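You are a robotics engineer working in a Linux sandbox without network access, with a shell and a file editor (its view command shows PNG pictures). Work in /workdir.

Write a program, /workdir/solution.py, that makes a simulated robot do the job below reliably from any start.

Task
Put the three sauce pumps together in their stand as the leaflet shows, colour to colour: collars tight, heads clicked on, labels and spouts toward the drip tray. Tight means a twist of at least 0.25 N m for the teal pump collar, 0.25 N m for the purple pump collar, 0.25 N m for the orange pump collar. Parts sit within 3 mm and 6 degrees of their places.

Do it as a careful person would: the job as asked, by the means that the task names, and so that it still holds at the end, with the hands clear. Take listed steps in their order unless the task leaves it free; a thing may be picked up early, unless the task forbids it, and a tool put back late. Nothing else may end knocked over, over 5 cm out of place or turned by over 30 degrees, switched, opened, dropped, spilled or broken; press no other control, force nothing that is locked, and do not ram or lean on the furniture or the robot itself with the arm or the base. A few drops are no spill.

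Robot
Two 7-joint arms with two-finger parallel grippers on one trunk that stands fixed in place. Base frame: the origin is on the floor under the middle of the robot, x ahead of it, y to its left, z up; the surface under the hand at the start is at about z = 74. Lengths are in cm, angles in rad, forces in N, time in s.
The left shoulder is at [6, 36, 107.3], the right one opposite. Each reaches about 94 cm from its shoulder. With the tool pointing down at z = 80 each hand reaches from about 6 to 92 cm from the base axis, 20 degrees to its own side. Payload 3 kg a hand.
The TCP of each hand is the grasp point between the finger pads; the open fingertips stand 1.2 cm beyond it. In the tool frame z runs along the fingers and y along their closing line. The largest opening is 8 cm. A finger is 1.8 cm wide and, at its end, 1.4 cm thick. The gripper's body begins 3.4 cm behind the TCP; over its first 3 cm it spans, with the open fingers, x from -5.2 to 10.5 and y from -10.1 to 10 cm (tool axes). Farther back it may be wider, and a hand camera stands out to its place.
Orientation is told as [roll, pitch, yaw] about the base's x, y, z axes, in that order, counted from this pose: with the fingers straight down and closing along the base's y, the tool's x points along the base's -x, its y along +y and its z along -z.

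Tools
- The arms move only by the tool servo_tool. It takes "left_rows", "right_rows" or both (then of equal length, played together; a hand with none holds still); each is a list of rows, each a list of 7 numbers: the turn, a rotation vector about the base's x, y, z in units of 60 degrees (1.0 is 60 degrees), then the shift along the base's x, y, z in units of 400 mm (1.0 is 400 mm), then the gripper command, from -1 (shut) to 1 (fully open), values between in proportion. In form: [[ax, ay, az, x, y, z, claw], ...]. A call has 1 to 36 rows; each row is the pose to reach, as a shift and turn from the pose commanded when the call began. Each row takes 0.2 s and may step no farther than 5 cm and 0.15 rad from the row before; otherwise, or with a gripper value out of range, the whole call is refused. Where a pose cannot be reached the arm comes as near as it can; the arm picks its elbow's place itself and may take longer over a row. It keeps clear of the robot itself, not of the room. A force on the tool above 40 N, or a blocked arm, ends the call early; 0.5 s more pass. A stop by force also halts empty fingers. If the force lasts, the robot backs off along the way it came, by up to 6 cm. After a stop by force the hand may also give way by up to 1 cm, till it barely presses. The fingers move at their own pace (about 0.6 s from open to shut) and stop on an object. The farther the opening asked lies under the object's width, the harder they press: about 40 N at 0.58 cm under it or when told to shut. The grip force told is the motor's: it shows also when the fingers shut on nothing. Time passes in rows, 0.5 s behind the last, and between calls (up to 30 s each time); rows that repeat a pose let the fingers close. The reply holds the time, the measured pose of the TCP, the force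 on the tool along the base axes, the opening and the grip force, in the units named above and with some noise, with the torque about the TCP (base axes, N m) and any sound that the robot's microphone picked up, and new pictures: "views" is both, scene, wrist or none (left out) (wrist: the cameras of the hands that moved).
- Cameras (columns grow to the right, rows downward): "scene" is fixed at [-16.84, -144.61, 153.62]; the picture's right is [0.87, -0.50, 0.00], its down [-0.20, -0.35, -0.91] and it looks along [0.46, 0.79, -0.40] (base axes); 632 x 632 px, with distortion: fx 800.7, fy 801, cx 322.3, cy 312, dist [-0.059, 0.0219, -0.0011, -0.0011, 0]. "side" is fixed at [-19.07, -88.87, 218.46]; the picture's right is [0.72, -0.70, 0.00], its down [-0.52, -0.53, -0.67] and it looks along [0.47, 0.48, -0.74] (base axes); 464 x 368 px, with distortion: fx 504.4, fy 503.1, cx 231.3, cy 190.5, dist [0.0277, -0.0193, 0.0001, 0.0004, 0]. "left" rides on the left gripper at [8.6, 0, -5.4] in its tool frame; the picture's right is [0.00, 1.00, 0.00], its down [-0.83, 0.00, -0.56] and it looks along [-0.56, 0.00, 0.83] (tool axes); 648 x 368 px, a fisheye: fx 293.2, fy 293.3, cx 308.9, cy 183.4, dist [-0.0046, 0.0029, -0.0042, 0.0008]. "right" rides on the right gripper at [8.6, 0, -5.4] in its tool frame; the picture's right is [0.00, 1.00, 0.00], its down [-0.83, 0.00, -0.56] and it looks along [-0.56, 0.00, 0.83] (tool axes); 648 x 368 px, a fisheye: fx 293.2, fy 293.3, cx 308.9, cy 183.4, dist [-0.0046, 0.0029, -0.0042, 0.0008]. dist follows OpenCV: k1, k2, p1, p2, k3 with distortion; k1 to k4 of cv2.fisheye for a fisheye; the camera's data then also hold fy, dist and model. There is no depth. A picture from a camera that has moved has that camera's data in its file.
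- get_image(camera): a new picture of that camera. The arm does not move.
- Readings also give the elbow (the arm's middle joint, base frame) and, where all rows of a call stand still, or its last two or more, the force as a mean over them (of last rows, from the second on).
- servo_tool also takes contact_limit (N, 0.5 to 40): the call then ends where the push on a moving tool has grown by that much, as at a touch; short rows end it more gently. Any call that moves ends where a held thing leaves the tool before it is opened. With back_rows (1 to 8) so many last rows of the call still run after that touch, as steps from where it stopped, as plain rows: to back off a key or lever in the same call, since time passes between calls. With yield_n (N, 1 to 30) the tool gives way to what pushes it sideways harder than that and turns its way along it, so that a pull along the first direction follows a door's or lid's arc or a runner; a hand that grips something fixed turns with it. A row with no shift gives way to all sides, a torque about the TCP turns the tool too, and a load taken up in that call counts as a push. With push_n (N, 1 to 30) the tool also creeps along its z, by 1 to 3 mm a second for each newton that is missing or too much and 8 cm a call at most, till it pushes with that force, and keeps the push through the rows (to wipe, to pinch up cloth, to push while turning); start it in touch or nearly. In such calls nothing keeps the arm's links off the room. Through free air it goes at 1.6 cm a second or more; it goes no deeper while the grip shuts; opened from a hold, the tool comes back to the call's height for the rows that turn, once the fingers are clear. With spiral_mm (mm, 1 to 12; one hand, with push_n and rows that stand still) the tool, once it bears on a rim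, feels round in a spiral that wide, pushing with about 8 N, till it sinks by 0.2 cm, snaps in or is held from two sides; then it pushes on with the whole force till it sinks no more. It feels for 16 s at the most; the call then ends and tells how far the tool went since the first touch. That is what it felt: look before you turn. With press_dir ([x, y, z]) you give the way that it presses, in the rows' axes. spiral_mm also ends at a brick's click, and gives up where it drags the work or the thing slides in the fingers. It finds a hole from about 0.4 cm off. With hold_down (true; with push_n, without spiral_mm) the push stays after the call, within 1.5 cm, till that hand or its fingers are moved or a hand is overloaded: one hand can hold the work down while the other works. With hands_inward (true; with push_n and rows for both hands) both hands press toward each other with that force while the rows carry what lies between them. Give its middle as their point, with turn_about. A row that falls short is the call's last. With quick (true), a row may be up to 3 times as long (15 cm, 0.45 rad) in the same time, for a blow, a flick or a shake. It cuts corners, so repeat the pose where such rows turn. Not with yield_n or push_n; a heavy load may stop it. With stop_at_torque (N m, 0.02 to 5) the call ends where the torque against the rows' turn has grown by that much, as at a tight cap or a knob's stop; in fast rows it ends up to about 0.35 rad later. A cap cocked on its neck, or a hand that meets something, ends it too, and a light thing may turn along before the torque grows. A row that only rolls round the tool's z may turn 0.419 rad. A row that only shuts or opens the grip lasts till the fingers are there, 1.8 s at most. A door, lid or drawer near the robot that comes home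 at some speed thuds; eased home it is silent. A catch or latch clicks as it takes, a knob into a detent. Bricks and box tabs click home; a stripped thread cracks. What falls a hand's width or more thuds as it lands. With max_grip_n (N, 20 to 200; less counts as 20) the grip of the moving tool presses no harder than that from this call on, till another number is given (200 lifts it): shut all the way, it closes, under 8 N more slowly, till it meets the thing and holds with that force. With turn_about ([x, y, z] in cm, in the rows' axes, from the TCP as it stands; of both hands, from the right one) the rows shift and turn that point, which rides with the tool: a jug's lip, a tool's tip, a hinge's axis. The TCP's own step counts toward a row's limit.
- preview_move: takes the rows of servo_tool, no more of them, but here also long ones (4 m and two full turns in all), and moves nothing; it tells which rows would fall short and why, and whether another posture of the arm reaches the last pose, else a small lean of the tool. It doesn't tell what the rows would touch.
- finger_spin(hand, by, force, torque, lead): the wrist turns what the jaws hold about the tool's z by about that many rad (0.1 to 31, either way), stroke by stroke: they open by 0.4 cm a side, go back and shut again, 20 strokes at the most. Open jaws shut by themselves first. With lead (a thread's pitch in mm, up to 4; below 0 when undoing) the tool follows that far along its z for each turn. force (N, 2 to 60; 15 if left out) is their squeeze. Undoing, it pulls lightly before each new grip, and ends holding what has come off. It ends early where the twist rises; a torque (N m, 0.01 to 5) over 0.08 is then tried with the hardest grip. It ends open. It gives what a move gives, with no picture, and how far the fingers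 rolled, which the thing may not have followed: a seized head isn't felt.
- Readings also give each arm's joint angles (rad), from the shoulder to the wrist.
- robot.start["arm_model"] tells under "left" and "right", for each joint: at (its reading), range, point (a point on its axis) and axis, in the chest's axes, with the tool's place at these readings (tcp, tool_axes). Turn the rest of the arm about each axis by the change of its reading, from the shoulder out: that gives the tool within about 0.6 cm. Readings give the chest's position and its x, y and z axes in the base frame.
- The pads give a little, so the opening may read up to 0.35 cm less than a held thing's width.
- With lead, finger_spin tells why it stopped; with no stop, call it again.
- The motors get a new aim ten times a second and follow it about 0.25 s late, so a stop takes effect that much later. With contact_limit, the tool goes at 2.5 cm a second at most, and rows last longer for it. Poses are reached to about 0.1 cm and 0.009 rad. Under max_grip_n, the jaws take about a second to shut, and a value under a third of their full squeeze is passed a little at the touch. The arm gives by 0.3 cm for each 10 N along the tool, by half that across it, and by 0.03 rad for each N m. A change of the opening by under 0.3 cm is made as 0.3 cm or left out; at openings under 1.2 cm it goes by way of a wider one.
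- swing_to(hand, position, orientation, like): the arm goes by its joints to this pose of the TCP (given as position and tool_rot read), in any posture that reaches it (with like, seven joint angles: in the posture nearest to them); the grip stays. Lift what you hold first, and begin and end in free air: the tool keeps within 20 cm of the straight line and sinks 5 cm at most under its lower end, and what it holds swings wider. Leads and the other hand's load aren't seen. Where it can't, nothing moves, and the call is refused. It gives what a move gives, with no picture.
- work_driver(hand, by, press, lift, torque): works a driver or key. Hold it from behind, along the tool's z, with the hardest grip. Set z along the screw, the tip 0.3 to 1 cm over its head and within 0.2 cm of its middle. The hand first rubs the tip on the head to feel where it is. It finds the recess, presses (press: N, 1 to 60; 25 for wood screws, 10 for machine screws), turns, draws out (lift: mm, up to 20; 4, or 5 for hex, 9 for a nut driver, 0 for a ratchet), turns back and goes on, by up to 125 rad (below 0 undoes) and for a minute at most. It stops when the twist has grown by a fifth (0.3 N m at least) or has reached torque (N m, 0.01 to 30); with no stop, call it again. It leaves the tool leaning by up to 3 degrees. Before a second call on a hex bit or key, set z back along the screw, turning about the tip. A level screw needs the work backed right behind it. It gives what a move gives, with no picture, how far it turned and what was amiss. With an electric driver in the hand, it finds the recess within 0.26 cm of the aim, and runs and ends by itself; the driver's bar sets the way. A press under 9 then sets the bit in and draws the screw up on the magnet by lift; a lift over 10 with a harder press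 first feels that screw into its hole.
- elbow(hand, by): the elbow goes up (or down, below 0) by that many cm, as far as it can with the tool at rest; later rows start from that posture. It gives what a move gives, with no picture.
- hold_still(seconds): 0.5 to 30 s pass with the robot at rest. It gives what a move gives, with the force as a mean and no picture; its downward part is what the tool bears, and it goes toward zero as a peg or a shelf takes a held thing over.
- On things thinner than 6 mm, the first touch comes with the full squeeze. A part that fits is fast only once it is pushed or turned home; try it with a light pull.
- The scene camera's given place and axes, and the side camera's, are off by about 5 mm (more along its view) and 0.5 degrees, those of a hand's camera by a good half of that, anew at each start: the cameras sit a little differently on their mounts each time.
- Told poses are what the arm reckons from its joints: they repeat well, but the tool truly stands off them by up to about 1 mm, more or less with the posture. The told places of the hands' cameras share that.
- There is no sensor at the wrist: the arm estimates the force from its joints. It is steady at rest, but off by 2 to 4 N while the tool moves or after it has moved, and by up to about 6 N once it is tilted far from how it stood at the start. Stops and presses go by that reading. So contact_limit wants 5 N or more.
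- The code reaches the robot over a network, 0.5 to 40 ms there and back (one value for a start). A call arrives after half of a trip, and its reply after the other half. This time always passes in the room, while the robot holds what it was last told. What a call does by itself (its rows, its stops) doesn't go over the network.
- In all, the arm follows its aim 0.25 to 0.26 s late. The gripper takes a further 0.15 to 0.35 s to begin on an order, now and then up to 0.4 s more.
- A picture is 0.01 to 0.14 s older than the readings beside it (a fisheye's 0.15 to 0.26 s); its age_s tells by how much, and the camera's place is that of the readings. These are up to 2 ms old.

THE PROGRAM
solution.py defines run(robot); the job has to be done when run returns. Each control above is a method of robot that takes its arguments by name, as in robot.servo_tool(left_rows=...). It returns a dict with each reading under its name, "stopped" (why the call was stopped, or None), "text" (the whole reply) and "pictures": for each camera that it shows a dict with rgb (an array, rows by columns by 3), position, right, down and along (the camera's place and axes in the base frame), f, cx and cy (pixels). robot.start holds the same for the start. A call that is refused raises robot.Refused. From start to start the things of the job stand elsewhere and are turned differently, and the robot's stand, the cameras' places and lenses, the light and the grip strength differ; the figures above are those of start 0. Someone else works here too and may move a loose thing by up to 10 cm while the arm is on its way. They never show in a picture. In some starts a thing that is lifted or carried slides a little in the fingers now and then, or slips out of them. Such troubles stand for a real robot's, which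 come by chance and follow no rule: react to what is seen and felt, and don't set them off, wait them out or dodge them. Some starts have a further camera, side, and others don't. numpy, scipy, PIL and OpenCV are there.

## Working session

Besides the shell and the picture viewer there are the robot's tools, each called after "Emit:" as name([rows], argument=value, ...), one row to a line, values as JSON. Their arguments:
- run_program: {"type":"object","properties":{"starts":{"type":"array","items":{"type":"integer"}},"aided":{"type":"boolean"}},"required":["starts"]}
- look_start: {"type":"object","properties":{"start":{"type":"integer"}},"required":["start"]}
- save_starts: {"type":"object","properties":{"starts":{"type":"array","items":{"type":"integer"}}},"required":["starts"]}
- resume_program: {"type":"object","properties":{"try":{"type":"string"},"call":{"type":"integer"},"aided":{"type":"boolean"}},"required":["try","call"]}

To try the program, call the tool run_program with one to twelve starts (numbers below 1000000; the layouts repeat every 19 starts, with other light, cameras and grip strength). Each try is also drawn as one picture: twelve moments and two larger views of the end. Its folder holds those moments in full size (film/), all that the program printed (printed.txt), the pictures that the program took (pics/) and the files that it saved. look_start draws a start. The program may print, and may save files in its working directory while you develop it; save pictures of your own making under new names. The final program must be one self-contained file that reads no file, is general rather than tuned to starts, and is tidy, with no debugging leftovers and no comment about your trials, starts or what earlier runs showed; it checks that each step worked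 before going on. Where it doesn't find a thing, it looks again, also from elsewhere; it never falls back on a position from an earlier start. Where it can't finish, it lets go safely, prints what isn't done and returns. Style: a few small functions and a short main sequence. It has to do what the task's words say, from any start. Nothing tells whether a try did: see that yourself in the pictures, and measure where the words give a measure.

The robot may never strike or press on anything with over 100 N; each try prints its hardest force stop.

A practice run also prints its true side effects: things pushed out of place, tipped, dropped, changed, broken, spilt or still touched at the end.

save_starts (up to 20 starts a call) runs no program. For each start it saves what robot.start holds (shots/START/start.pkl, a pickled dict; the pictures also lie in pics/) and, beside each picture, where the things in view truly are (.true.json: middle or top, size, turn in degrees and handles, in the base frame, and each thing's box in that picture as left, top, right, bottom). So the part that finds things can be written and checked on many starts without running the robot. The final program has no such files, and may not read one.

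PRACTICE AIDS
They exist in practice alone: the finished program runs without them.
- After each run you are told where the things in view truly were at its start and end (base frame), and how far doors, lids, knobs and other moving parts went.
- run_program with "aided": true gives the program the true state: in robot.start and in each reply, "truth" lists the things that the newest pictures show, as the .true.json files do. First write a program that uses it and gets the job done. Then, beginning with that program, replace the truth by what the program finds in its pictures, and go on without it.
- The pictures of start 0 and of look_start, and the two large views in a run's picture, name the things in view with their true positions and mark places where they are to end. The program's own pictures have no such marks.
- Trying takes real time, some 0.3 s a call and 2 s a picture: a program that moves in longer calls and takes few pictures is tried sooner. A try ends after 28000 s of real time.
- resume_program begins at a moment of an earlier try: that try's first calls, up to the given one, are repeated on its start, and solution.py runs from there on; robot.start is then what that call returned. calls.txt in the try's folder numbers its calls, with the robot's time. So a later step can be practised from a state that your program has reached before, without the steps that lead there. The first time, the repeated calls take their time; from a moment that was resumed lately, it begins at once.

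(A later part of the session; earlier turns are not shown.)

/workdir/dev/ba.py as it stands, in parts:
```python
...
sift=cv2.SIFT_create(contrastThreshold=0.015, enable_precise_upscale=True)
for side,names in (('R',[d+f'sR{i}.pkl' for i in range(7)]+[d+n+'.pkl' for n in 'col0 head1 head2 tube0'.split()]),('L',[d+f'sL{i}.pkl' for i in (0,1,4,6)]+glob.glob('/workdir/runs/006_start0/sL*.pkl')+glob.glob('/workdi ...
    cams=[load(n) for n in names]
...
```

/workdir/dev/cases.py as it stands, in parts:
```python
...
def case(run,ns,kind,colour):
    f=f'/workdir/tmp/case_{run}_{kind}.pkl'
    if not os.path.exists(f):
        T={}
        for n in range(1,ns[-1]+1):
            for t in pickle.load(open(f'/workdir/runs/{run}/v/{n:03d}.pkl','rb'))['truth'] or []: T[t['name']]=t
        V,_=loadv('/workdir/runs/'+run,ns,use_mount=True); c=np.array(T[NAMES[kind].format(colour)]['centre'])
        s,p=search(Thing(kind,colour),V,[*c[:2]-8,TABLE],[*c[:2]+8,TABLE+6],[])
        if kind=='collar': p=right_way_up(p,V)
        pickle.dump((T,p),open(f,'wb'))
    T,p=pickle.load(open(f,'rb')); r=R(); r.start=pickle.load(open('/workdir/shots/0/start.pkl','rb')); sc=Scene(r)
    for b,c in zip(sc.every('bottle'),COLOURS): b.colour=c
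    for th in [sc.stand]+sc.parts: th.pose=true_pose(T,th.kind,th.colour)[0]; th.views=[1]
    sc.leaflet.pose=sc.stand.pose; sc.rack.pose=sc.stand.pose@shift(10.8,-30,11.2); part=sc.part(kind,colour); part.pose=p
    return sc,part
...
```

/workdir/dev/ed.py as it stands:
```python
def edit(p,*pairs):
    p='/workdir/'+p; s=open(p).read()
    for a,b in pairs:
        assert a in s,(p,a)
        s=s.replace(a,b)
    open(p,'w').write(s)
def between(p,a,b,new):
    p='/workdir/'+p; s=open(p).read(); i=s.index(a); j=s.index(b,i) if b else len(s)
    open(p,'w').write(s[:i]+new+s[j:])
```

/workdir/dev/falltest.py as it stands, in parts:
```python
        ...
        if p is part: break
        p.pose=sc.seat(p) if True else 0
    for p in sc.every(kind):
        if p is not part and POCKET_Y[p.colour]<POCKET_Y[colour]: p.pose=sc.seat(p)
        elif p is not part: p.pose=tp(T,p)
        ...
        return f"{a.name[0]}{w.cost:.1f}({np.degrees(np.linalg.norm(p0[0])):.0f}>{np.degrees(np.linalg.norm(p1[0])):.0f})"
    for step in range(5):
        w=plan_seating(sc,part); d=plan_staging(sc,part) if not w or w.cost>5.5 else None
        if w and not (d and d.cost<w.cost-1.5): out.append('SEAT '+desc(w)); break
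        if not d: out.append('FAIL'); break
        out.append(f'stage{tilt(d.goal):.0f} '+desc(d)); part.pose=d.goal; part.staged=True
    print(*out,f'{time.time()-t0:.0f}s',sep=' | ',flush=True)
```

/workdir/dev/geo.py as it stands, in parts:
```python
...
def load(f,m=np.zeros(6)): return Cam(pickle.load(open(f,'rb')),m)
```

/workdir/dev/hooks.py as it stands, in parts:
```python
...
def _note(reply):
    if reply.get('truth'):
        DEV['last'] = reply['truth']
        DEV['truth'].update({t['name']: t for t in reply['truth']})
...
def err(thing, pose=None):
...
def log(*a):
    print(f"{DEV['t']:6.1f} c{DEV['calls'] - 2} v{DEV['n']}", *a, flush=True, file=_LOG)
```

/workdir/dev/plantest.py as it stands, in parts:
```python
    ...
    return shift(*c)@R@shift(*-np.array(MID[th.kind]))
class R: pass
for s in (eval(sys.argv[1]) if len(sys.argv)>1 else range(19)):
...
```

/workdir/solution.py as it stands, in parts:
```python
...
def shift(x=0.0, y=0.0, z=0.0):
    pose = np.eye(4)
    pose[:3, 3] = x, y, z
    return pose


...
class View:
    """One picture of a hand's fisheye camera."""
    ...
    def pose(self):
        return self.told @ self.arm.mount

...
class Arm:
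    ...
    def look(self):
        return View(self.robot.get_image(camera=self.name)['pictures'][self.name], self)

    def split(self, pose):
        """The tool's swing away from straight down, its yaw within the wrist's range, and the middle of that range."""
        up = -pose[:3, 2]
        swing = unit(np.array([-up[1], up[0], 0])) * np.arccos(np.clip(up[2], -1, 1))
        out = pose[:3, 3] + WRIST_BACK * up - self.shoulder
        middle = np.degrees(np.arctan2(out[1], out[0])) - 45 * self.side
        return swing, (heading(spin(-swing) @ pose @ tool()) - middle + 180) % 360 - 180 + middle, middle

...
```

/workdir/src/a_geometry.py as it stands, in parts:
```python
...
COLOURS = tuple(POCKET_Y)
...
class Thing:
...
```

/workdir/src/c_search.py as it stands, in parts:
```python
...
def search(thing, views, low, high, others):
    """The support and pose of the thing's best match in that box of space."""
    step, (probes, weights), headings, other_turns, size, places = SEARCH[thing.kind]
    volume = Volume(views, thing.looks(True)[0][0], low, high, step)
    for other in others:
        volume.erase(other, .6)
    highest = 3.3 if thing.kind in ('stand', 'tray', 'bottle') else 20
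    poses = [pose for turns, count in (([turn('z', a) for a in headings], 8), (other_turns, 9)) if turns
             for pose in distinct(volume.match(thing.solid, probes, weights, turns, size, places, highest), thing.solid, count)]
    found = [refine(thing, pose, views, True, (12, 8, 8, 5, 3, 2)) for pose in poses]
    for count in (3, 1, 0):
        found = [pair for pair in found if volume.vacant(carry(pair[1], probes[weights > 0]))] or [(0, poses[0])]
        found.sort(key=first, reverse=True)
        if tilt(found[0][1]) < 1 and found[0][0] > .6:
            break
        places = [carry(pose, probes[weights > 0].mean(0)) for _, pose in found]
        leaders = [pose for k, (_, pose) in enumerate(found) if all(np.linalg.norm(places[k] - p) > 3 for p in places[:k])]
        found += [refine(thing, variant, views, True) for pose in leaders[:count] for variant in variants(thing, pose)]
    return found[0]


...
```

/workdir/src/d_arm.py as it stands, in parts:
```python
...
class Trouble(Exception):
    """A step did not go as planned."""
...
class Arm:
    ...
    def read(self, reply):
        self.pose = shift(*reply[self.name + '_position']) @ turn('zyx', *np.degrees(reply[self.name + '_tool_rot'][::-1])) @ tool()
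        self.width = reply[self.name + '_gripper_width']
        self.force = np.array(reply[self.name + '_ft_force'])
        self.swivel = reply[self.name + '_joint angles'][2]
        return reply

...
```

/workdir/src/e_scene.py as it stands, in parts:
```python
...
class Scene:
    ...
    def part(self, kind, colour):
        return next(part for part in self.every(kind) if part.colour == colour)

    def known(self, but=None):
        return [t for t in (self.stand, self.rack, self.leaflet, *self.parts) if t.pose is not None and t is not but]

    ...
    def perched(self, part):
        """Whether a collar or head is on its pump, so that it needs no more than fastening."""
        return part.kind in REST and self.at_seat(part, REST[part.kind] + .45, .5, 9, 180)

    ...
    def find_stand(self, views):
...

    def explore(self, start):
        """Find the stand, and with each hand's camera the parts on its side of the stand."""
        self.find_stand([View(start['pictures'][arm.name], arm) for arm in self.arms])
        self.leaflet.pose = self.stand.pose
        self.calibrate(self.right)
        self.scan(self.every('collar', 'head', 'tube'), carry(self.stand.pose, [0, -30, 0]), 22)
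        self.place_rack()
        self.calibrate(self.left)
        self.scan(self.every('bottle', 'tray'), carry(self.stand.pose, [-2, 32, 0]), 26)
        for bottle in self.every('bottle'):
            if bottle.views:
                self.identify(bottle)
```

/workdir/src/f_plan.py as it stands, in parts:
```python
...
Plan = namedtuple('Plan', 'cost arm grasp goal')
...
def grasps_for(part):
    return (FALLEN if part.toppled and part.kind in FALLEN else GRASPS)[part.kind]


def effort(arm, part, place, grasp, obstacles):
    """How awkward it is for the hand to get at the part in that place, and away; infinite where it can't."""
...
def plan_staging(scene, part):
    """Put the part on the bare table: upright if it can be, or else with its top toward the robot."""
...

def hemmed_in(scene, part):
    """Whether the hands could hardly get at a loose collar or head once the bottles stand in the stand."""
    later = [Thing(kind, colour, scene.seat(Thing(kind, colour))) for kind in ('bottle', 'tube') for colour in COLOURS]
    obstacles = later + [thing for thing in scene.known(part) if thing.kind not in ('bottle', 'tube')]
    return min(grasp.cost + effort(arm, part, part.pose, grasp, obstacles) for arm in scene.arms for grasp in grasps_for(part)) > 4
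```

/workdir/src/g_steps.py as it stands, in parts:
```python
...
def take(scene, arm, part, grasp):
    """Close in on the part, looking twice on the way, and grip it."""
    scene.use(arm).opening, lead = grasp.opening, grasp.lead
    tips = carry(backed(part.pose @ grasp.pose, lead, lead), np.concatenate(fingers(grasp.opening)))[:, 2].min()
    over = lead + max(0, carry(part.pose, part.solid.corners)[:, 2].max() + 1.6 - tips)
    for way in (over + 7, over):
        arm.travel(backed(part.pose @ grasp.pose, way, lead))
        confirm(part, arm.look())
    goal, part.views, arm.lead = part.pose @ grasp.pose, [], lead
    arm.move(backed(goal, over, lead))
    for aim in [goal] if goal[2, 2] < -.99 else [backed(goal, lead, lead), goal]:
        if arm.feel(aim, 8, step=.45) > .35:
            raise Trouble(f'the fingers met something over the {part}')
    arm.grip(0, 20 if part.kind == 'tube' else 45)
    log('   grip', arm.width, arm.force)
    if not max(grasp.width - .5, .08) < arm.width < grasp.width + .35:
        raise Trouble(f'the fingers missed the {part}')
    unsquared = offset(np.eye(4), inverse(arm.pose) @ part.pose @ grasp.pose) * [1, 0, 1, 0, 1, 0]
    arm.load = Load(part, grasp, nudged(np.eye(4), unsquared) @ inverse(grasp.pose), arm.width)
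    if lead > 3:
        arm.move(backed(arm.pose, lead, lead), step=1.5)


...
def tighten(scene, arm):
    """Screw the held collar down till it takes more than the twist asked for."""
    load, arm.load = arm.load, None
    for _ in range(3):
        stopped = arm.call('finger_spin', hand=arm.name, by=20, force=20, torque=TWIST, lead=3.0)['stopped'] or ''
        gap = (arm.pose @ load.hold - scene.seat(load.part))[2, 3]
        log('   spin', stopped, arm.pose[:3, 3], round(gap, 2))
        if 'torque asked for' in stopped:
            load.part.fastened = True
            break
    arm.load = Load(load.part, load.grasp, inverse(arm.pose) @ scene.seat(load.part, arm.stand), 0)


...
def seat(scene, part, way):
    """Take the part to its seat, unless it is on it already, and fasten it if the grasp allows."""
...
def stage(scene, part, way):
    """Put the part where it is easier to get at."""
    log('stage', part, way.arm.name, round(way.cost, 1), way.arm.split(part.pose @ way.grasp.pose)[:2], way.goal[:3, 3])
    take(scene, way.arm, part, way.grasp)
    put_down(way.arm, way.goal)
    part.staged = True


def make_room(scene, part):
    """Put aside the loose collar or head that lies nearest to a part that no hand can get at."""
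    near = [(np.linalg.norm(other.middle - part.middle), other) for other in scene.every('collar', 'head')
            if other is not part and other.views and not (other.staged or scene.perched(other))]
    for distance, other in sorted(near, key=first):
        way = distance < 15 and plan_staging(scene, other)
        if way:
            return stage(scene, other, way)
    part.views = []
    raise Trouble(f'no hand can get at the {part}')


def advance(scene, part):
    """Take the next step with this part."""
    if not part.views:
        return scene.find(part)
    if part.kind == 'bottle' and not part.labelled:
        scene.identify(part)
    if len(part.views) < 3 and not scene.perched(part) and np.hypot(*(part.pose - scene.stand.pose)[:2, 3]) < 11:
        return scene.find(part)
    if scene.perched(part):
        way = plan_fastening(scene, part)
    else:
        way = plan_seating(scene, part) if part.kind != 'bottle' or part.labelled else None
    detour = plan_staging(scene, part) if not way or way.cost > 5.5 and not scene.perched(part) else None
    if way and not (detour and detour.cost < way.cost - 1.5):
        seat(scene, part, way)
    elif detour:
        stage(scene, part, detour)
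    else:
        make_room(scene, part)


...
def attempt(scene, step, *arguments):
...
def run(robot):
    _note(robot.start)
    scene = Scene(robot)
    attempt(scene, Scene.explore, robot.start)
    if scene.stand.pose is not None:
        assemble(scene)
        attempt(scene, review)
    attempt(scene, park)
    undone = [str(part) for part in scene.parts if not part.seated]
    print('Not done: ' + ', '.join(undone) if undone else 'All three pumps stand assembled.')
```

```bash
cd /workdir && export OMP_NUM_THREADS=1 OPENBLAS_NUM_THREADS=1 && python - <<'E'
exec(open('dev/ed.py').read())
between('src/g_steps.py',"def make_room(","def advance(",'''def make_room(scene, part):
    """Put aside a loose neighbour that keeps the hands from the part."""
    for other in blockers(scene, part):
        way = plan_staging(scene, other)
        if way:
            return stage(scene, other, way)
    part.views = []
    raise Trouble(f'no hand can get at the {part}')


''')
between('src/f_plan.py',"def hemmed_in(",None,'''def easiest_grasp(scene, part, obstacles):
    return min((Plan(grasp.cost + effort(arm, part, part.pose, grasp, obstacles), arm, grasp, None)
                for arm in scene.arms for grasp in grasps_for(part)), key=first)


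def blockers(scene, part):
    """The loose parts that stand in the way of the grasp which would be the easiest without them."""
    loose = [other for other in scene.parts if other is not part and other.views and not (other.seated or scene.perched(other))]
    way = easiest_grasp(scene, part, [thing for thing in scene.known(part) if thing not in loose])
    return [other for other in loose if way.cost < np.inf and effort(way.arm, part, part.pose, way.grasp, [other]) == np.inf]


def hemmed_in(scene, part):
    """Whether the hands could hardly get at a loose collar or head once the bottles stand in the stand."""
    later = [Thing(kind, colour, scene.seat(Thing(kind, colour))) for kind in ('bottle', 'tube') for colour in COLOURS]
    return easiest_grasp(scene, part, later + [t for t in scene.known(part) if t.kind not in ('bottle', 'tube')]).cost > 4
''')
edit('src/g_steps.py',("""            raise Trouble(f'the fingers met something over the {part}')""","""            arm.missed.append(goal)
            raise Trouble(f'the fingers met something over the {part}')"""))
edit('dev/falltest.py',("        if not d: out.append('FAIL'); break\n","""        if not d:
            B=[(o,plan_staging(sc,o)) for o in blockers(sc,part)]; B=[b for b in B if b[1]]
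            if not B: out.append('FAIL'); break
            out.append(f'room {B[0][0]}'); B[0][0].pose=B[0][1].goal; B[0][0].staged=True; continue
"""),("p.pose=sc.seat(p) if True else 0","p.pose=sc.seat(p); p.seated=True"),("POCKET_Y[colour]: p.pose=sc.seat(p)","POCKET_Y[colour]: p.pose=sc.seat(p); p.seated=True"),("range(5)","range(7)"))
E
(python dev/falltest.py "[('bottle',90),('head',90),('collar',180)]" 10 > tmp/f1.txt 2>&1 &); python dev/falltest.py "[('tube',83)]" 20; cat tmp/f1.txt
```

```text
tube 83 L15 p [ -3. -31.] | stage83 r2.6(3>2) | SEAT l5.1(43>40) | 5s
tube 83 L12 o [ -2. -33.] | stage83 r2.5(4>2) | SEAT r5.2(43>40) | 6s
tube 83 L12 t [-11. -19.] | SEAT r4.5(43>40) | 4s
tube 83 L15 t [-10. -38.] | stage83 r2.6(2>2) | SEAT l5.1(43>40) | 12s
tube 83 L9 p [-13. -23.] | stage83 l2.5(4>2) | SEAT r5.4(43>40) | 14s
tube 83 L0 p [ -9. -20.] | SEAT r4.5(43>40) | 5s
Traceback (most recent call last):
  File "/workdir/dev/falltest.py", line 30, in <module>
    B=[(o,plan_staging(sc,o)) for o in blockers(sc,part)]; B=[b for b in B if b[1]]
                                       ~~~~~~~~^^^^^^^^^
  File "/workdir/src/f_plan.py", line 139, in blockers
    loose = [other for other in scene.parts if other is not part and other.views and not (other.seated or scene.perched(other))]
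                                                                                                          ~~~~~~~~~~~~~^^^^^^^
  File "/workdir/src/e_scene.py", line 40, in perched
    return part.kind in REST and self.at_seat(part, REST[part.kind] + .45, .5, 9, 180)
                                 ~~~~~~~~~~~~^^^^^^^^^^^^^^^^^^^^^^^^^^^^^^^^^^^^^^^^^
  File "/workdir/src/e_scene.py", line 34, in at_seat
    miss, period = inverse(self.seat(part, part.views[-1].arm.stand)) @ part.pose, SYMMETRY[part.kind]
                                           ^^^^^^^^^^^^^^^^^^
AttributeError: 'int' object has no attribute 'arm'Traceback (most recent call last):
  File "/workdir/dev/falltest.py", line 30, in <module>
    B=[(o,plan_staging(sc,o)) for o in blockers(sc,part)]; B=[b for b in B if b[1]]
                                       ~~~~~~~~^^^^^^^^^
  File "/workdir/src/f_plan.py", line 139, in blockers
    loose = [other for other in scene.parts if other is not part and other.views and not (other.seated or scene.perched(other))]
                                                                                                          ~~~~~~~~~~~~~^^^^^^^
  File "/workdir/src/e_scene.py", line 40, in perched
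    return part.kind in REST and self.at_seat(part, REST[part.kind] + .45, .5, 9, 180)
                                 ~~~~~~~~~~~~^^^^^^^^^^^^^^^^^^^^^^^^^^^^^^^^^^^^^^^^^
  File "/workdir/src/e_scene.py", line 34, in at_seat
    miss, period = inverse(self.seat(part, part.views[-1].arm.stand)) @ part.pose, SYMMETRY[part.kind]
                                           ^^^^^^^^^^^^^^^^^^
AttributeError: 'int' object has no attribute 'arm'
```

```bash
cd /workdir && export OMP_NUM_THREADS=1 OPENBLAS_NUM_THREADS=1 && sed -i 's/th.views=\[1\]/th.views=[FV]/' dev/falltest.py dev/plantest.py dev/cases.py && sed -i 's/^class R: pass/class R: pass\nFV=R(); FV.arm=R(); FV.arm.stand=None/' dev/plantest.py && (python dev/falltest.py "[('bottle',90),('head',90),('collar',180)]" 10 > tmp/f1.txt 2>&1 &); python dev/falltest.py "[('tube',83)]" 24 | tail -18; cat tmp/f1.txt
```

```text
tube 83 L2 t [  3. -24.] | FAIL | 3s
tube 83 L12 o [  6. -34.] | SEAT r5.4(28>55) | 2s
tube 83 L12 t [ -0. -37.] | stage83 r5.9(7>7) | SEAT r5.3(43>40) | 7s
tube 83 L18 p [-12. -27.] | SEAT r5.3(28>55) | 4s
tube 83 L5 t [ -6. -32.] | stage83 r4.1(9>7) | SEAT l5.2(43>40) | 6s
tube 83 L18 o [ -6. -34.] | stage83 r5.6(21>19) | SEAT r5.3(43>40) | 9s
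tube 83 L0 p [-10. -14.] | stage83 r3.2(6>2) | SEAT l5.3(43>40) | 12s
tube 83 L18 p [ -6. -27.] | SEAT r5.4(28>55) | 3s
tube 83 L2 o [ -8. -14.] | SEAT r4.7(43>40) | 5s
tube 83 L5 t [ -1. -30.] | stage83 r9.3(7>9) | SEAT l5.2(43>40) | 6s
tube 83 L15 p [ -4. -37.] | stage83 r9.9(7>9) | SEAT r5.4(43>40) | 7s
tube 83 L18 t [ -2. -18.] | room orange collar | stage83 r10.6(8>9) | SEAT r5.3(43>40) | 13s
tube 83 L9 t [-11. -21.] | SEAT l5.1(28>55) | 6s
tube 83 L15 o [-10. -26.] | SEAT r5.1(43>40) | 7s
tube 83 L5 t [ -7. -38.] | SEAT r4.9(43>40) | 4s
tube 83 L2 o [-12. -21.] | stage83 r8.1(7>9) | SEAT r5.3(43>40) | 11s
tube 83 L0 p [-14. -18.] | SEAT r4.8(28>55) | 4s
tube 83 L2 t [-12. -28.] | stage83 r4.1(19>7) | SEAT r5.5(43>40) | 15s
bottle 90 L15 p [13. 19.] | FAIL | 0s
bottle 90 L9 o [-10.  28.] | stage0 l3.6(45>45) | SEAT l2.6(0>0) | 1s
bottle 90 L0 t [-6. 32.] | stage0 l4.2(35>55) | SEAT r2.8(0>0) | 2s
bottle 90 L2 o [-6. 20.] | stage0 l6.8(12>78) | SEAT r1.5(0>0) | 1s
bottle 90 L9 o [ 1. 31.] | room teal bottle | stage90 l1.7(0>0) | stage0 r9.2(0>90) | SEAT r2.0(0>0) | 2s
bottle 90 L2 t [ 3. 23.] | stage0 l6.4(25>65) | SEAT l1.7(0>0) | 1s
bottle 90 L15 t [-10.  44.] | SEAT l4.5(45>45) | 0s
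bottle 90 L12 o [ 8. 21.] | stage90 l1.6(0>0) | SEAT r4.1(45>45) | 0s
bottle 90 L12 t [-0. 24.] | SEAT l4.4(45>45) | 0s
bottle 90 L5 t [10. 24.] | stage0 l7.1(12>78) | SEAT l3.1(0>0) | 1s
head 90 L2 t [-12. -28.] | stage90 r2.5(0>0) | SEAT l7.2(11>79) | 3s
head 90 L18 p [ -1. -33.] | FAIL | 0s
head 90 L12 t [-13. -19.] | stage90 l2.0(0>0) | SEAT l6.6(11>79) | 3s
head 90 L9 o [ -5. -37.] | stage90 r2.0(0>0) | SEAT r6.6(11>79) | 3s
head 90 L2 p [ -7. -26.] | room teal head | stage90 r1.6(0>0) | SEAT r7.8(11>79) | 9s
head 90 L5 o [-13. -33.] | stage90 r2.3(0>0) | SEAT r6.6(11>79) | 2s
head 90 L2 o [  2. -21.] | FAIL | 0s
head 90 L18 p [-12. -35.] | stage90 r2.0(0>0) | SEAT r7.8(11>79) | 3s
head 90 L9 t [ -4. -34.] | stage90 r1.7(0>0) | SEAT l7.2(11>79) | 2s
head 90 L5 t [ -8. -20.] | stage90 r1.5(0>0) | SEAT l6.6(11>79) | 2s
collar 180 L12 p [ -8. -18.] | stage97 l6.8(28>55) | SEAT r5.6(52>45) | 14s
collar 180 L9 t [ -9. -18.] | stage97 l6.4(28>55) | SEAT r6.0(52>45) | 15s
collar 180 L9 t [  6. -20.] | stage180 r5.5(20>20) | stage97 l6.5(28>55) | SEAT r6.0(52>45) | 21s
collar 180 L18 p [  2. -24.] | stage97 l7.2(28>55) | SEAT r5.8(52>45) | 7s
collar 180 L9 o [  5. -26.] | stage180 r4.2(20>20) | stage97 l6.5(28>55) | SEAT r5.7(52>45) | 22s
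collar 180 L15 p [-10. -22.] | stage180 r3.5(0>0) | stage97 l6.5(28>55) | SEAT r5.8(52>45) | 38s
collar 180 L0 t [-13. -35.] | stage97 r6.3(28>55) | SEAT l5.9(32>65) | 8s
```

```bash
cd /workdir && export OMP_NUM_THREADS=1 OPENBLAS_NUM_THREADS=1 && python - <<'E'
exec(open('dev/ed.py').read())
edit('src/e_scene.py',
("    def explore(self, start):","    def explore(self):"),
("self.find_stand([View(start['pictures'][arm.name], arm) for arm in self.arms])","self.find_stand([arm.look() for arm in self.arms])"))
edit('src/c_search.py',("or [(0, poses[0])]","or [(0, shift(*low))]"))
edit('src/g_steps.py',
("""    attempt(scene, Scene.explore, robot.start)
    if scene.stand.pose is not None:
""","""    if any(attempt(scene, Scene.explore) for _ in range(3)):
"""),
("""        gap = (arm.pose @ load.hold - scene.seat(load.part))[2, 3]
        log('   spin', stopped, arm.pose[:3, 3], round(gap, 2))""","""        log('   spin', stopped, arm.pose[:3, 3], round((arm.pose @ load.hold - scene.seat(load.part))[2, 3], 2))"""))
E
cat > final.py <<'E'
import glob,ast
text=''.join(open(f).read() for f in sorted(glob.glob('/workdir/src/[a-z]_*.py')))
lines=[l for l in text.split('\n') if not l.strip().startswith(('log(','_note('))]
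out='\n'.join(lines); ast.parse(out)
assert 'err(' not in out and 'DEV' not in out
open('/workdir/solution.py','w').write(out); print(len(lines),'lines; longest',max(map(len,lines)))
E
python final.py; python -m pyflakes solution.py; grep -h "spin " runs/02*/log.txt | cut -c1-260 | awk '{print $NF}' | sort | uniq -c; grep -h "spin " runs/020_start82/log.txt | cut -c1-300; grep -h -B3 "spin " runs/020_start82/log.txt | head -5 | cut -c1-400;  ./build.sh dev/hooks.py dev/stress.py
```

```text
1352 lines; longest 139
      1 -0.0
      1 -0.05
      1 -0.1
      1 -0.12
      1 -0.16
      1 -0.17
      1 0.03
      1 0.04
      1 0.06
      1 0.07
      1 0.1
      1 0.11
      2 0.12
      1 0.13
      1 0.15
      1 0.19
      1 0.25
      1 0.28
      2 0.29
      1 0.33
      1 0.34
      1 0.35
      1 0.43
      1 0.49
      1 0.51
 592.7 c238 v85    spin the twist at the wrist rose to the torque asked for [ 70.07 -12.38  86.67] -0.16
 693.0 c253 v89    spin the twist at the wrist rose to the torque asked for [70.09 -3.83 86.57] -0.17
 812.3 c270 v93    spin the twist at the wrist rose to the torque asked for [70.26  4.6  87.05] 0.25
 503.8 c235 v85    under 0.52 [ 70.18 -12.23  83.4 ] yaw -0.1 tilt 0.0 ERR [0.08 0.17 0.  ] yaw 0.0 truetilt 0
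 509.6 c237 v85    feel 0.02 [ 0.6 -1.1  1.4] stopped in row 20 (right hand): the force on the tool change
 592.7 c238 v85       [right p=[ 70.07 -12.38  86.67] w=5.96 F=[ 0.2 -0.6  1.9]] ['fingers rolled: 15.813', 'strokes: 9', 'stopped: the twist at the wrist rose to the torque asked for']
 592.7 c238 v85    spin the twist at the wrist rose to the torque asked for [ 70.07 -12.38  86.67] -0.16
--
1458 solution.py
python3.13: No module named pyflakes
```

Emit:
run_program(starts=[104,105,106,107], aided=true)

```text
start 104: the program ran to its end; ended at 1190 s after 504 calls; force stops 0; side effects: none; picture: runs/022_start104/film.png
truly, at the start (base frame, cm): teal tasting bottle middle [72.3, 32.4, 80.6], turned -116.0 degrees; teal pump tube middle [77.9, -32.4, 82.8], turned 90.0 degrees; purple tasting bottle middle [67.2, 46.3, 80.6], turned 81.0 degrees; purple pump tube middle [77.8, -16.8, 82.8], turned 90.0 degrees; orange tasting bottle middle [76.9, 44.6, 80.6], turned -179.0 degrees; orange pump tube middle [77.9, -24.6, 82.8], turned 90.0 degrees; steel drip tray middle [55.5, 34.9, 76.0], turned -117.0 degrees; teal pump collar middle [67.5, -28.7, 76.2], turned -122.0 degrees; teal pump head middle [63.6, -11.8, 75.3], turned 87.0 degrees; purple pump collar middle [71.2, -35.0, 76.2], turned -102.0 degrees; purple pump head middle [59.0, -24.7, 76.5], turned -90.0 degrees; orange pump collar middle [69.8, -16.9, 76.2], turned 90.0 degrees; orange pump head middle [59.0, -32.5, 76.5], turned -90.0 degrees; grey parts board middle [67.4, -24.7, 79.6], turned -90.0 degrees; pump stand middle [67.0, 6.0, 75.5], turned -90.0 degrees; grey bottle board middle [67.3, 36.0, 74.6], turned -90.0 degrees
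truly, at the end (base frame, cm): teal tasting bottle middle [70.1, 14.5, 80.4], turned -90.0 degrees; teal pump tube middle [70.1, 14.4, 83.4], turned 118.0 degrees; purple tasting bottle middle [70.1, 6.0, 80.4], turned -89.0 degrees; purple pump tube middle [70.1, 6.0, 83.4], turned 101.0 degrees; orange tasting bottle middle [70.1, -2.5, 80.4], turned -90.0 degrees; orange pump tube middle [73.9, -12.4, 76.0], turned -143.0 degrees; steel drip tray middle [63.3, 6.0, 75.8], turned -90.0 degrees; teal pump collar middle [70.1, 14.5, 85.4], turned 89.0 degrees; teal pump head middle [67.8, 14.4, 89.9], turned -90.0 degrees; purple pump collar middle [70.1, 6.0, 85.4], turned 77.0 degrees; purple pump head middle [67.7, 6.0, 89.9], turned -90.0 degrees; orange pump collar middle [69.8, -16.8, 76.2], turned 90.0 degrees; orange pump head middle [59.0, -32.5, 76.5], turned -90.0 degrees; grey bottle board middle [67.3, 36.0, 74.6], turned -90.0 degrees; grey parts board middle [67.4, -24.7, 79.6], turned -90.0 degrees
the purple bottle slipped out of the fingers
the orange tube slipped out of the fingers
the fingers met something over the orange tube
no hand can get at the orange tube
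no hand can get at the orange tube
the fingers met something over the orange tube
no hand can get at the orange tube
the purple head slipped out of the fingers
Not done: orange tube, orange collar, orange head

start 105: the program ran to its end; ended at 1254 s after 552 calls; force stops 0; side effects: none; picture: runs/022_start105/film.png
truly, at the start (base frame, cm): teal tasting bottle middle [80.5, 42.2, 80.6], turned -102.0 degrees; teal pump tube middle [83.0, -36.9, 82.8], turned 92.0 degrees; purple tasting bottle middle [79.4, 25.1, 80.6], turned 2.0 degrees; purple pump tube middle [82.5, -21.3, 82.8], turned 92.0 degrees; orange tasting bottle middle [71.3, 40.8, 80.6], turned -170.0 degrees; orange pump tube middle [82.8, -29.1, 82.8], turned 92.0 degrees; steel drip tray middle [63.7, 35.6, 76.0], turned -83.0 degrees; teal pump collar middle [74.8, -31.2, 76.2], turned -59.0 degrees; teal pump head middle [67.3, -21.7, 76.5], turned -147.0 degrees; purple pump collar middle [72.3, -38.2, 76.2], turned 100.0 degrees; purple pump head middle [63.9, -29.7, 76.5], turned -88.0 degrees; orange pump collar middle [74.2, -16.3, 75.8], turned 134.0 degrees; orange pump head middle [64.2, -37.5, 76.5], turned -88.0 degrees; grey bottle board middle [72.6, 31.9, 74.6], turned -87.0 degrees; grey parts board middle [72.3, -29.4, 79.6], turned -88.0 degrees; pump stand middle [72.0, 1.0, 75.5], turned -90.0 degrees
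truly, at the end (base frame, cm): teal tasting bottle middle [75.1, 9.6, 80.4], turned -91.0 degrees; teal pump tube middle [75.2, 9.6, 83.4], turned 112.0 degrees; purple tasting bottle middle [75.1, 1.0, 80.4], turned -90.0 degrees; purple pump tube middle [75.1, 1.0, 83.4], turned 74.0 degrees; orange tasting bottle middle [75.1, -7.5, 80.4], turned -90.0 degrees; orange pump tube middle [81.4, -12.6, 75.1], turned 103.0 degrees; steel drip tray middle [68.5, 1.1, 75.8], turned -90.0 degrees; teal pump collar middle [75.1, 9.6, 85.4], turned 145.0 degrees; teal pump head middle [72.9, 9.5, 89.9], turned -89.0 degrees; purple pump collar middle [75.1, 1.0, 85.4], turned -85.0 degrees; purple pump head middle [72.8, 1.0, 89.9], turned -90.0 degrees; orange pump collar middle [53.0, 1.0, 75.0], turned 92.0 degrees; orange pump head middle [64.2, -37.5, 76.5], turned -88.0 degrees; grey bottle board middle [72.6, 31.9, 74.6], turned -87.0 degrees; grey parts board middle [72.3, -29.4, 79.6], turned -88.0 degrees
the purple bottle slipped out of the fingers
the orange tube slipped out of the fingers
no hand can get at the orange tube
no hand can get at the orange tube
no hand can get at the orange tube
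no hand can get at the orange tube
no hand can get at the orange tube
the teal collar slipped out of the fingers
Not done: orange tube, orange collar, orange head

start 106: the program ran to its end; ended at 1659 s after 635 calls; force stops 0; side effects: none; picture: runs/022_start106/film.png
truly, at the start (base frame, cm): teal tasting bottle middle [75.8, 27.0, 80.6], turned -92.0 degrees; teal pump tube middle [82.8, -41.8, 82.8], turned 90.0 degrees; purple tasting bottle middle [66.9, 14.6, 80.6], turned -22.0 degrees; purple pump tube middle [82.8, -26.2, 82.8], turned 90.0 degrees; orange tasting bottle middle [85.9, 25.0, 80.6], turned 84.0 degrees; orange pump tube middle [82.8, -34.0, 82.8], turned 90.0 degrees; steel drip tray middle [58.0, 25.7, 76.0], turned 88.0 degrees; teal pump collar middle [74.8, -34.0, 76.2], turned 90.0 degrees; teal pump head middle [65.2, -25.9, 76.5], turned -73.0 degrees; purple pump collar middle [72.0, -42.5, 76.2], turned 31.0 degrees; purple pump head middle [63.9, -34.0, 76.5], turned -90.0 degrees; orange pump collar middle [73.8, -25.9, 76.2], turned 169.0 degrees; orange pump head middle [64.0, -41.8, 76.5], turned -90.0 degrees; grey parts board middle [72.3, -34.0, 79.6], turned -90.0 degrees; grey bottle board middle [72.3, 26.0, 74.6], turned -90.0 degrees; pump stand middle [72.0, -4.0, 75.5], turned -90.0 degrees
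truly, at the end (base frame, cm): teal tasting bottle middle [75.1, 4.5, 80.4], turned -90.0 degrees; teal pump tube middle [75.1, 4.5, 83.4], turned 84.0 degrees; purple tasting bottle middle [75.1, -4.0, 80.4], turned -91.0 degrees; purple pump tube middle [75.1, -4.0, 83.4], turned 107.0 degrees; orange tasting bottle middle [75.1, -12.5, 80.4], turned -89.0 degrees; orange pump tube middle [75.1, -12.4, 83.4], turned -14.0 degrees; steel drip tray middle [68.3, -4.1, 75.8], turned 90.0 degrees; teal pump collar middle [75.1, 4.5, 85.4], turned -35.0 degrees; teal pump head middle [72.8, 4.6, 89.9], turned -90.0 degrees; purple pump collar middle [75.1, -4.0, 85.4], turned 128.0 degrees; purple pump head middle [72.7, -4.0, 89.9], turned -90.0 degrees; orange pump collar middle [75.1, -12.5, 85.4], turned 57.0 degrees; orange pump head middle [72.7, -12.4, 89.9], turned -90.0 degrees; grey parts board middle [72.3, -34.0, 79.6], turned -90.0 degrees
the purple bottle slipped out of the fingers
the orange tube slipped out of the fingers
the purple collar slipped out of the fingers
the teal head slipped out of the fingers
All three pumps stand assembled.

start 107: the program ran to its end; ended at 1204 s after 504 calls; force stops 0; side effects: none; picture: runs/022_start107/film.png
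truly, at the start (base frame, cm): teal tasting bottle middle [74.5, 41.7, 80.6], turned 78.0 degrees; teal pump tube middle [77.8, -36.8, 82.8], turned 90.0 degrees; purple tasting bottle middle [76.8, 30.3, 80.6], turned -52.0 degrees; purple pump tube middle [77.8, -21.2, 82.8], turned 90.0 degrees; orange tasting bottle middle [64.3, 41.4, 80.6], turned -170.0 degrees; orange pump tube middle [77.8, -29.0, 82.8], turned 90.0 degrees; steel drip tray middle [53.6, 30.3, 76.0], turned -6.0 degrees; teal pump collar middle [72.7, -27.8, 76.2], turned -177.0 degrees; teal pump head middle [58.9, -21.2, 76.5], turned -90.0 degrees; purple pump collar middle [68.3, -41.7, 75.9], turned 159.0 degrees; purple pump head middle [59.1, -29.3, 76.5], turned 167.0 degrees; orange pump collar middle [63.1, -15.9, 75.8], turned -99.0 degrees; orange pump head middle [58.9, -36.8, 76.5], turned -90.0 degrees; grey bottle board middle [68.0, 31.2, 74.6], turned -91.0 degrees; pump stand middle [67.0, 1.0, 75.5], turned -90.0 degrees; grey parts board middle [67.3, -29.0, 79.6], turned -90.0 degrees
truly, at the end (base frame, cm): teal tasting bottle middle [70.0, 9.6, 80.4], turned -89.0 degrees; teal pump tube middle [70.1, 9.6, 83.4], turned 88.0 degrees; purple tasting bottle middle [70.0, 1.0, 80.4], turned -89.0 degrees; purple pump tube middle [70.0, 1.0, 83.4], turned 83.0 degrees; orange tasting bottle middle [70.1, -7.5, 80.4], turned -89.0 degrees; orange pump tube middle [70.1, -7.5, 83.4], turned 129.0 degrees; steel drip tray middle [63.3, 0.8, 75.8], turned -90.0 degrees; teal pump collar middle [70.0, 9.6, 85.4], turned 30.0 degrees; teal pump head middle [67.7, 9.6, 89.9], turned -89.0 degrees; purple pump collar middle [70.0, 1.0, 85.4], turned -74.0 degrees;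 purple pump head middle [67.6, 1.0, 89.7], turned -92.0 degrees; orange pump collar middle [63.5, -8.0, 77.4], turned 0.0 degrees; orange pump head middle [59.1, -36.8, 76.5], turned -90.0 degrees; grey bottle board middle [68.0, 31.2, 74.6], turned -91.0 degrees; grey parts board middle [67.5, -29.0, 79.6], turned -90.0 degrees
the orange bottle slipped out of the fingers
the orange tube slipped out of the fingers
the orange tube slipped out of the fingers
the orange collar slipped out of the fingers
no hand can get at the orange collar
no hand can get at the orange collar
no hand can get at the orange collar
no hand can get at the orange collar
no hand can get at the orange collar
Not done: orange collar, orange head
```

```bash
cd /workdir; for r in 104 105 106 107; do echo == $r; grep -E "INJECTED|TROUBLE|stage |swing|near|GIVEN" runs/022_start$r/log.txt | awk '$1>130' | sed -E 's/np.float64//; s/array//' | cut -c1-125 | uniq -f3 | head -22; done; grep -B8 "met something" runs/022_start104/log.txt | cut -c1-170; python - <<'E'
import pickle
T=pickle.load(open('/workdir/data/truth0.pkl','rb')); print(T['grey parts board']); print(T['grey bottle board'])
E
```

```text
== 104
 169.0 c80 v30 INJECTED DROP purple bottle [ 67.86  36.58 100.46]
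 174.5 c81 v30 TROUBLE the purple bottle slipped out of the fingers
 242.1 c112 v43   near purple bottle 0.31 [ 83.76 -22.61  80.75] yaw 1.3 tilt 10.8 ERR [ 16.26 -64.21   0.15] yaw -151.7 true
 346.9 c163 v58 INJECTED DROP orange tube [ 74.34 -14.27 103.06]
 351.4 c164 v58 TROUBLE the orange tube slipped out of the fingers
 393.9 c185 v67   near orange tube 0.77 [ 73.82 -12.46  76.05] yaw 129.6 tilt 104.8 ERR [ 0.02 -0.06  0.05] yaw 0.0 truetilt 
 393.9 c185 v67 stage orange tube right 12.6 (([-0.03, -0.39,  0.  ]), (-51.56056317666577)) [47.42  3.61 75.37]
 416.0 c193 v69 TROUBLE the fingers met something over the orange tube
 454.0 c213 v78   near orange tube 0.75 [ 73.85 -12.44  76.02] yaw 127.0 tilt 104.4 ERR [-0.05 -0.04  0.02] yaw 0.0 truetilt 
 454.0 c213 v78 TROUBLE no hand can get at the orange tube
 494.0 c231 v87   near orange tube 0.76 [ 73.85 -12.46  76.04] yaw 130.2 tilt 104.5 ERR [-0.05 -0.06  0.04] yaw 0.0 truetilt 
 494.0 c231 v87 TROUBLE no hand can get at the orange tube
 534.2 c249 v96   near orange tube 0.75 [ 73.85 -12.44  76.03] yaw 128.6 tilt 104.3 ERR [-0.05 -0.04  0.03] yaw 0.0 truetilt 
 534.2 c249 v96 stage orange tube left 14.8 (([-0.01, -0.39,  0.  ]), (-51.58982722993295)) [47.4   8.18 75.37]
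 557.0 c257 v98 TROUBLE the fingers met something over the orange tube
 605.2 c280 v107   near orange tube 0.75 [ 73.86 -12.43  76.02] yaw 128.5 tilt 104.3 ERR [-0.04 -0.03  0.02] yaw 0.0 truetilt
 605.2 c280 v107 TROUBLE no hand can get at the orange tube
 605.2 c280 v107 GIVEN UP orange tube [ 73.86 -12.43  76.02] yaw 128.5 tilt 104.3 ERR [-0.04 -0.03  0.02] yaw 0.0 truetilt 10
 626.2 c288 v109 INJECTED SWING -11
 639.6 c295 v111    swing 0.92 was [47.99  5.93 84.6 ] yaw 15.4 tilt 0.3 ERR [ 0.59  0.63 -0.1 ] yaw 0.0 truetilt 13 now [47.
 962.8 c385 v133 INJECTED DROP purple head [65.71 -9.43 94.92]
 966.7 c386 v133 TROUBLE the purple head slipped out of the fingers
== 105
 154.9 c79 v32 stage orange collar right 2.6 (([-0.44,  0.01,  0.  ]), (103.5079839696188)) [53.01  1.01 74.  ]
 241.0 c121 v42 INJECTED DROP purple bottle [ 76.61   9.87 100.8 ]
 245.5 c122 v42 TROUBLE the purple bottle slipped out of the fingers
 303.3 c152 v56   near purple bottle 0.74 [78.98 22.1  77.76] yaw 93.4 tilt 90.0 ERR [ 0.08 -0.1  -0.04] yaw 0.4 truetilt 90
 303.3 c152 v56 stage purple bottle left 4.6 (([-0.44, -0.03,  0.  ]), (-86.64395567540723)) [48.03 10.02 74.  ]
 473.0 c238 v80 INJECTED DROP orange tube [75.11 -7.46 97.99]
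 475.5 c239 v80 TROUBLE the orange tube slipped out of the fingers
 518.6 c260 v89   near orange tube 0.8 [ 81.43 -12.62  75.25] yaw -2.0 tilt 83.2 ERR [ 0.03 -0.02  0.15] yaw 0.0 truetilt 83
 518.6 c260 v89 TROUBLE no hand can get at the orange tube
 559.6 c278 v98   near orange tube 0.8 [ 81.44 -12.64  75.18] yaw -2.6 tilt 83.3 ERR [ 0.04 -0.04  0.08] yaw 0.0 truetilt 83
 559.6 c278 v98 TROUBLE no hand can get at the orange tube
 600.7 c296 v107   near orange tube 0.8 [ 81.43 -12.63  75.21] yaw -5.9 tilt 83.6 ERR [ 0.03 -0.03  0.11] yaw 0.0 truetilt 83
 600.7 c296 v107 TROUBLE no hand can get at the orange tube
 640.8 c314 v116   near orange tube 0.79 [ 81.44 -12.63  75.2 ] yaw -2.7 tilt 83.4 ERR [ 0.04 -0.03  0.1 ] yaw 0.0 truetilt 8
 640.8 c314 v116 TROUBLE no hand can get at the orange tube
 682.0 c332 v125   near orange tube 0.79 [ 81.43 -12.63  75.2 ] yaw -4.0 tilt 83.2 ERR [ 0.03 -0.03  0.1 ] yaw 0.0 truetilt 8
 682.0 c332 v125 TROUBLE no hand can get at the orange tube
 682.0 c332 v125 GIVEN UP orange tube [ 81.43 -12.63  75.2 ] yaw -4.0 tilt 83.2 ERR [ 0.03 -0.03  0.1 ] yaw 0.0 truetilt 83
 703.4 c340 v127 INJECTED SWING 11
 717.4 c347 v129    swing 0.76 was [48.01 10.02 84.59] yaw 15.0 tilt 0.2 ERR [-0.69 -0.38 -0.11] yaw 0.0 truetilt 12 now [48.
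 906.2 c409 v144 INJECTED DROP teal collar [ 74.94 -22.51  94.98]
 911.1 c410 v144 TROUBLE the teal collar slipped out of the fingers
== 106
 178.2 c83 v33 INJECTED DROP purple bottle [ 70.34   6.6  100.7 ]
 183.1 c84 v33 TROUBLE the purple bottle slipped out of the fingers
 231.5 c106 v42   near purple bottle 0.47 [58.9   8.24 76.55] yaw -103.8 tilt 90.0 ERR [-0.1   0.14 -0.05] yaw -111.8 truetil
 291.1 c131 v51   near purple bottle 0.55 [59.02  8.22 76.56] yaw -105.5 tilt 90.0 ERR [ 0.02  0.12 -0.04] yaw -113.5 truetil
 291.1 c131 v51 stage purple bottle left 4.0 (([ 0.76, -0.21,  0.  ]), (-105.53326384816988)) [52.99 -3.92 74.  ]
 422.3 c190 v66 stage orange bottle left 2.7 (([-0.03, -0.36,  0.  ]), (-5.2113683155190245)) [52.99 -3.92 74.  ]
 504.0 c232 v76 INJECTED DROP orange tube [ 75.04 -12.38 100.73]
 507.5 c233 v76 TROUBLE the orange tube slipped out of the fingers
 549.2 c254 v85   near orange tube 0.8 [ 71.96 -19.86  75.25] yaw 172.2 tilt 83.4 ERR [-0.04  0.04  0.15] yaw 0.0 truetilt 83
 549.2 c254 v85 stage orange tube right 6.3 (([0.16, 0.09, 0.  ]), (-9.92207435864546)) [51.34 -5.57 75.38]
 649.5 c295 v95 INJECTED SWING -11
 663.0 c302 v97    swing 0.82 was [52.98 -3.94 84.61] yaw 164.8 tilt 0.2 ERR [ 0.78  0.46 -0.09] yaw 0.0 truetilt 13 now [52.
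 828.2 c348 v109 INJECTED DROP purple collar [ 73.5  -23.06  95.18]
 832.3 c349 v109 TROUBLE the purple collar slipped out of the fingers
 871.7 c371 v119 stage purple collar right 6.9 (([ 0.35, -0.34,  0.  ]), (46.552866399477715)) [53.25 -2.96 76.18]
1402.2 c505 v150 INJECTED DROP teal head [72.23 -6.32 95.01]
1405.7 c506 v150 TROUBLE the teal head slipped out of the fingers
1480.3 c540 v164   near teal head 0.91 [ 59.47 -30.11  76.01] yaw 0.5 tilt 91.7 ERR [ 0.07 -0.01  0.01] yaw 84.5 truetilt 92
1480.3 c540 v164 stage teal head right 2.3 (([ 0.02, -0.22,  0.  ]), (103.49213037547341)) [55.6  -5.09 75.29]
== 107
 178.2 c83 v34 INJECTED DROP orange bottle [ 66.1   26.12 100.67]
 183.7 c84 v34 TROUBLE the orange bottle slipped out of the fingers
 244.7 c112 v45   near orange bottle 0.24 [85.12  6.47 81.99] yaw 75.3 tilt 8.3 ERR [ 20.42 -30.03   1.39] yaw 149.3 truetilt
 284.1 c130 v53   near orange bottle 0.17 [ 95.61 -29.52  79.4 ] yaw -9.2 tilt 180.0 ERR [ 30.91 -66.02  -1.2 ] yaw 64.8 true
 323.2 c150 v62   near orange bottle 0.36 [20.21 -1.9  72.92] yaw 71.9 tilt 86.0 ERR [-44.49 -38.4   -7.68] yaw 145.9 truetil
 499.8 c236 v88 INJECTED DROP orange tube [ 74.01 -18.12 103.21]
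 503.6 c237 v88 TROUBLE the orange tube slipped out of the fingers
 545.3 c257 v97   near orange tube 0.24 [ 67.18 -16.13  81.67] yaw -3.1 tilt 6.4 ERR [-10.52  12.77  -1.13] yaw 0.0 truetilt 
 602.7 c279 v106   near orange tube 0.27 [66.1  -5.17 83.31] yaw -90.6 tilt 93.3 ERR [-11.6   23.73   0.51] yaw 0.0 truetilt 
 639.9 c296 v113 INJECTED SWING 11
 641.8 c297 v113 TROUBLE the orange tube slipped out of the fingers
 780.0 c366 v132 INJECTED DROP orange collar [67.65 -9.98 95.21]
 783.3 c367 v132 TROUBLE the orange collar slipped out of the fingers
 820.9 c387 v141   near orange collar 0.63 [63.44 -8.03 77.45] yaw 88.5 tilt 91.1 ERR [-0.06 -0.03  0.05] yaw 0.0 truetilt 90
 820.9 c387 v141 TROUBLE no hand can get at the orange collar
 860.6 c411 v153 GIVEN UP orange collar [63.46 -7.98 77.41] yaw -82.8 tilt 89.0 ERR [-0.04  0.02  0.01] yaw 0.0 truetilt 90
 393.9 c185 v67   near orange tube 0.77 [ 73.82 -12.46  76.05] yaw 129.6 tilt 104.8 ERR [ 0.02 -0.06  0.05] yaw 0.0 truetilt 104
 393.9 c185 v67 stage orange tube right 12.6 (array([-0.03, -0.39,  0.  ]), np.float64(-51.56056317666577)) [47.42  3.61 75.37]
 409.7 c188 v68    confirm [0.83 0.83] 0.01
 409.7 c188 v68    refit [ 73.82 -12.46  76.05] yaw 130.4 tilt 104.9 ERR [ 0.02 -0.06  0.05] yaw 0.0 truetilt 104
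 411.1 c190 v69    confirm [0.75 0.75] 0.04
 411.1 c190 v69    refit [ 73.82 -12.45  76.04] yaw 129.7 tilt 104.7 ERR [ 0.02 -0.05  0.04] yaw 0.0 truetilt 104
 413.2 c192 v69    feel 0.0 [ 0.4  0.9 -0.6] 
 416.0 c193 v69    feel 1.04 [0.9 0.7 0.3] stopped in row 11 (right hand): the force on the tool change
 416.0 c193 v69 TROUBLE the fingers met something over the orange tube
--
 534.2 c249 v96   near orange tube 0.75 [ 73.85 -12.44  76.03] yaw 128.6 tilt 104.3 ERR [-0.05 -0.04  0.03] yaw 0.0 truetilt 104
 534.2 c249 v96 stage orange tube left 14.8 (array([-0.01, -0.39,  0.  ]), np.float64(-51.58982722993295)) [47.4   8.18 75.37]
 550.7 c252 v97    confirm [0.74 0.77] 0.04
 550.7 c252 v97    refit [ 73.85 -12.45  76.04] yaw 131.0 tilt 104.6 ERR [-0.05 -0.05  0.04] yaw 0.0 truetilt 104
 552.1 c254 v98    confirm [0.66 0.68] 0.03
 552.1 c254 v98    refit [ 73.85 -12.46  76.03] yaw 132.4 tilt 104.5 ERR [-0.05 -0.06  0.03] yaw 0.0 truetilt 104
 554.2 c256 v98    feel 0.02 [0.  0.3 2.9] 
 557.0 c257 v98    feel 0.95 [-0.8  0.2  3.9] stopped in row 12 (left hand): the force on the tool changed
 557.0 c257 v98 TROUBLE the fingers met something over the orange tube
{'name': 'grey parts board', 'centre': [67.3, -39.0, 79.6], 'size': [24.0, 29.0, 11.2], 'yaw': -90.0, 'tilt': 0, 'foot_top_z': [74.0, 85.2]}
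{'name': 'grey bottle board', 'centre': [68.1, 20.5, 74.6], 'size': [24.0, 29.0, 1.2], 'yaw': -89.0, 'tilt': 0, 'foot_top_z': [74.0, 75.2]}
```

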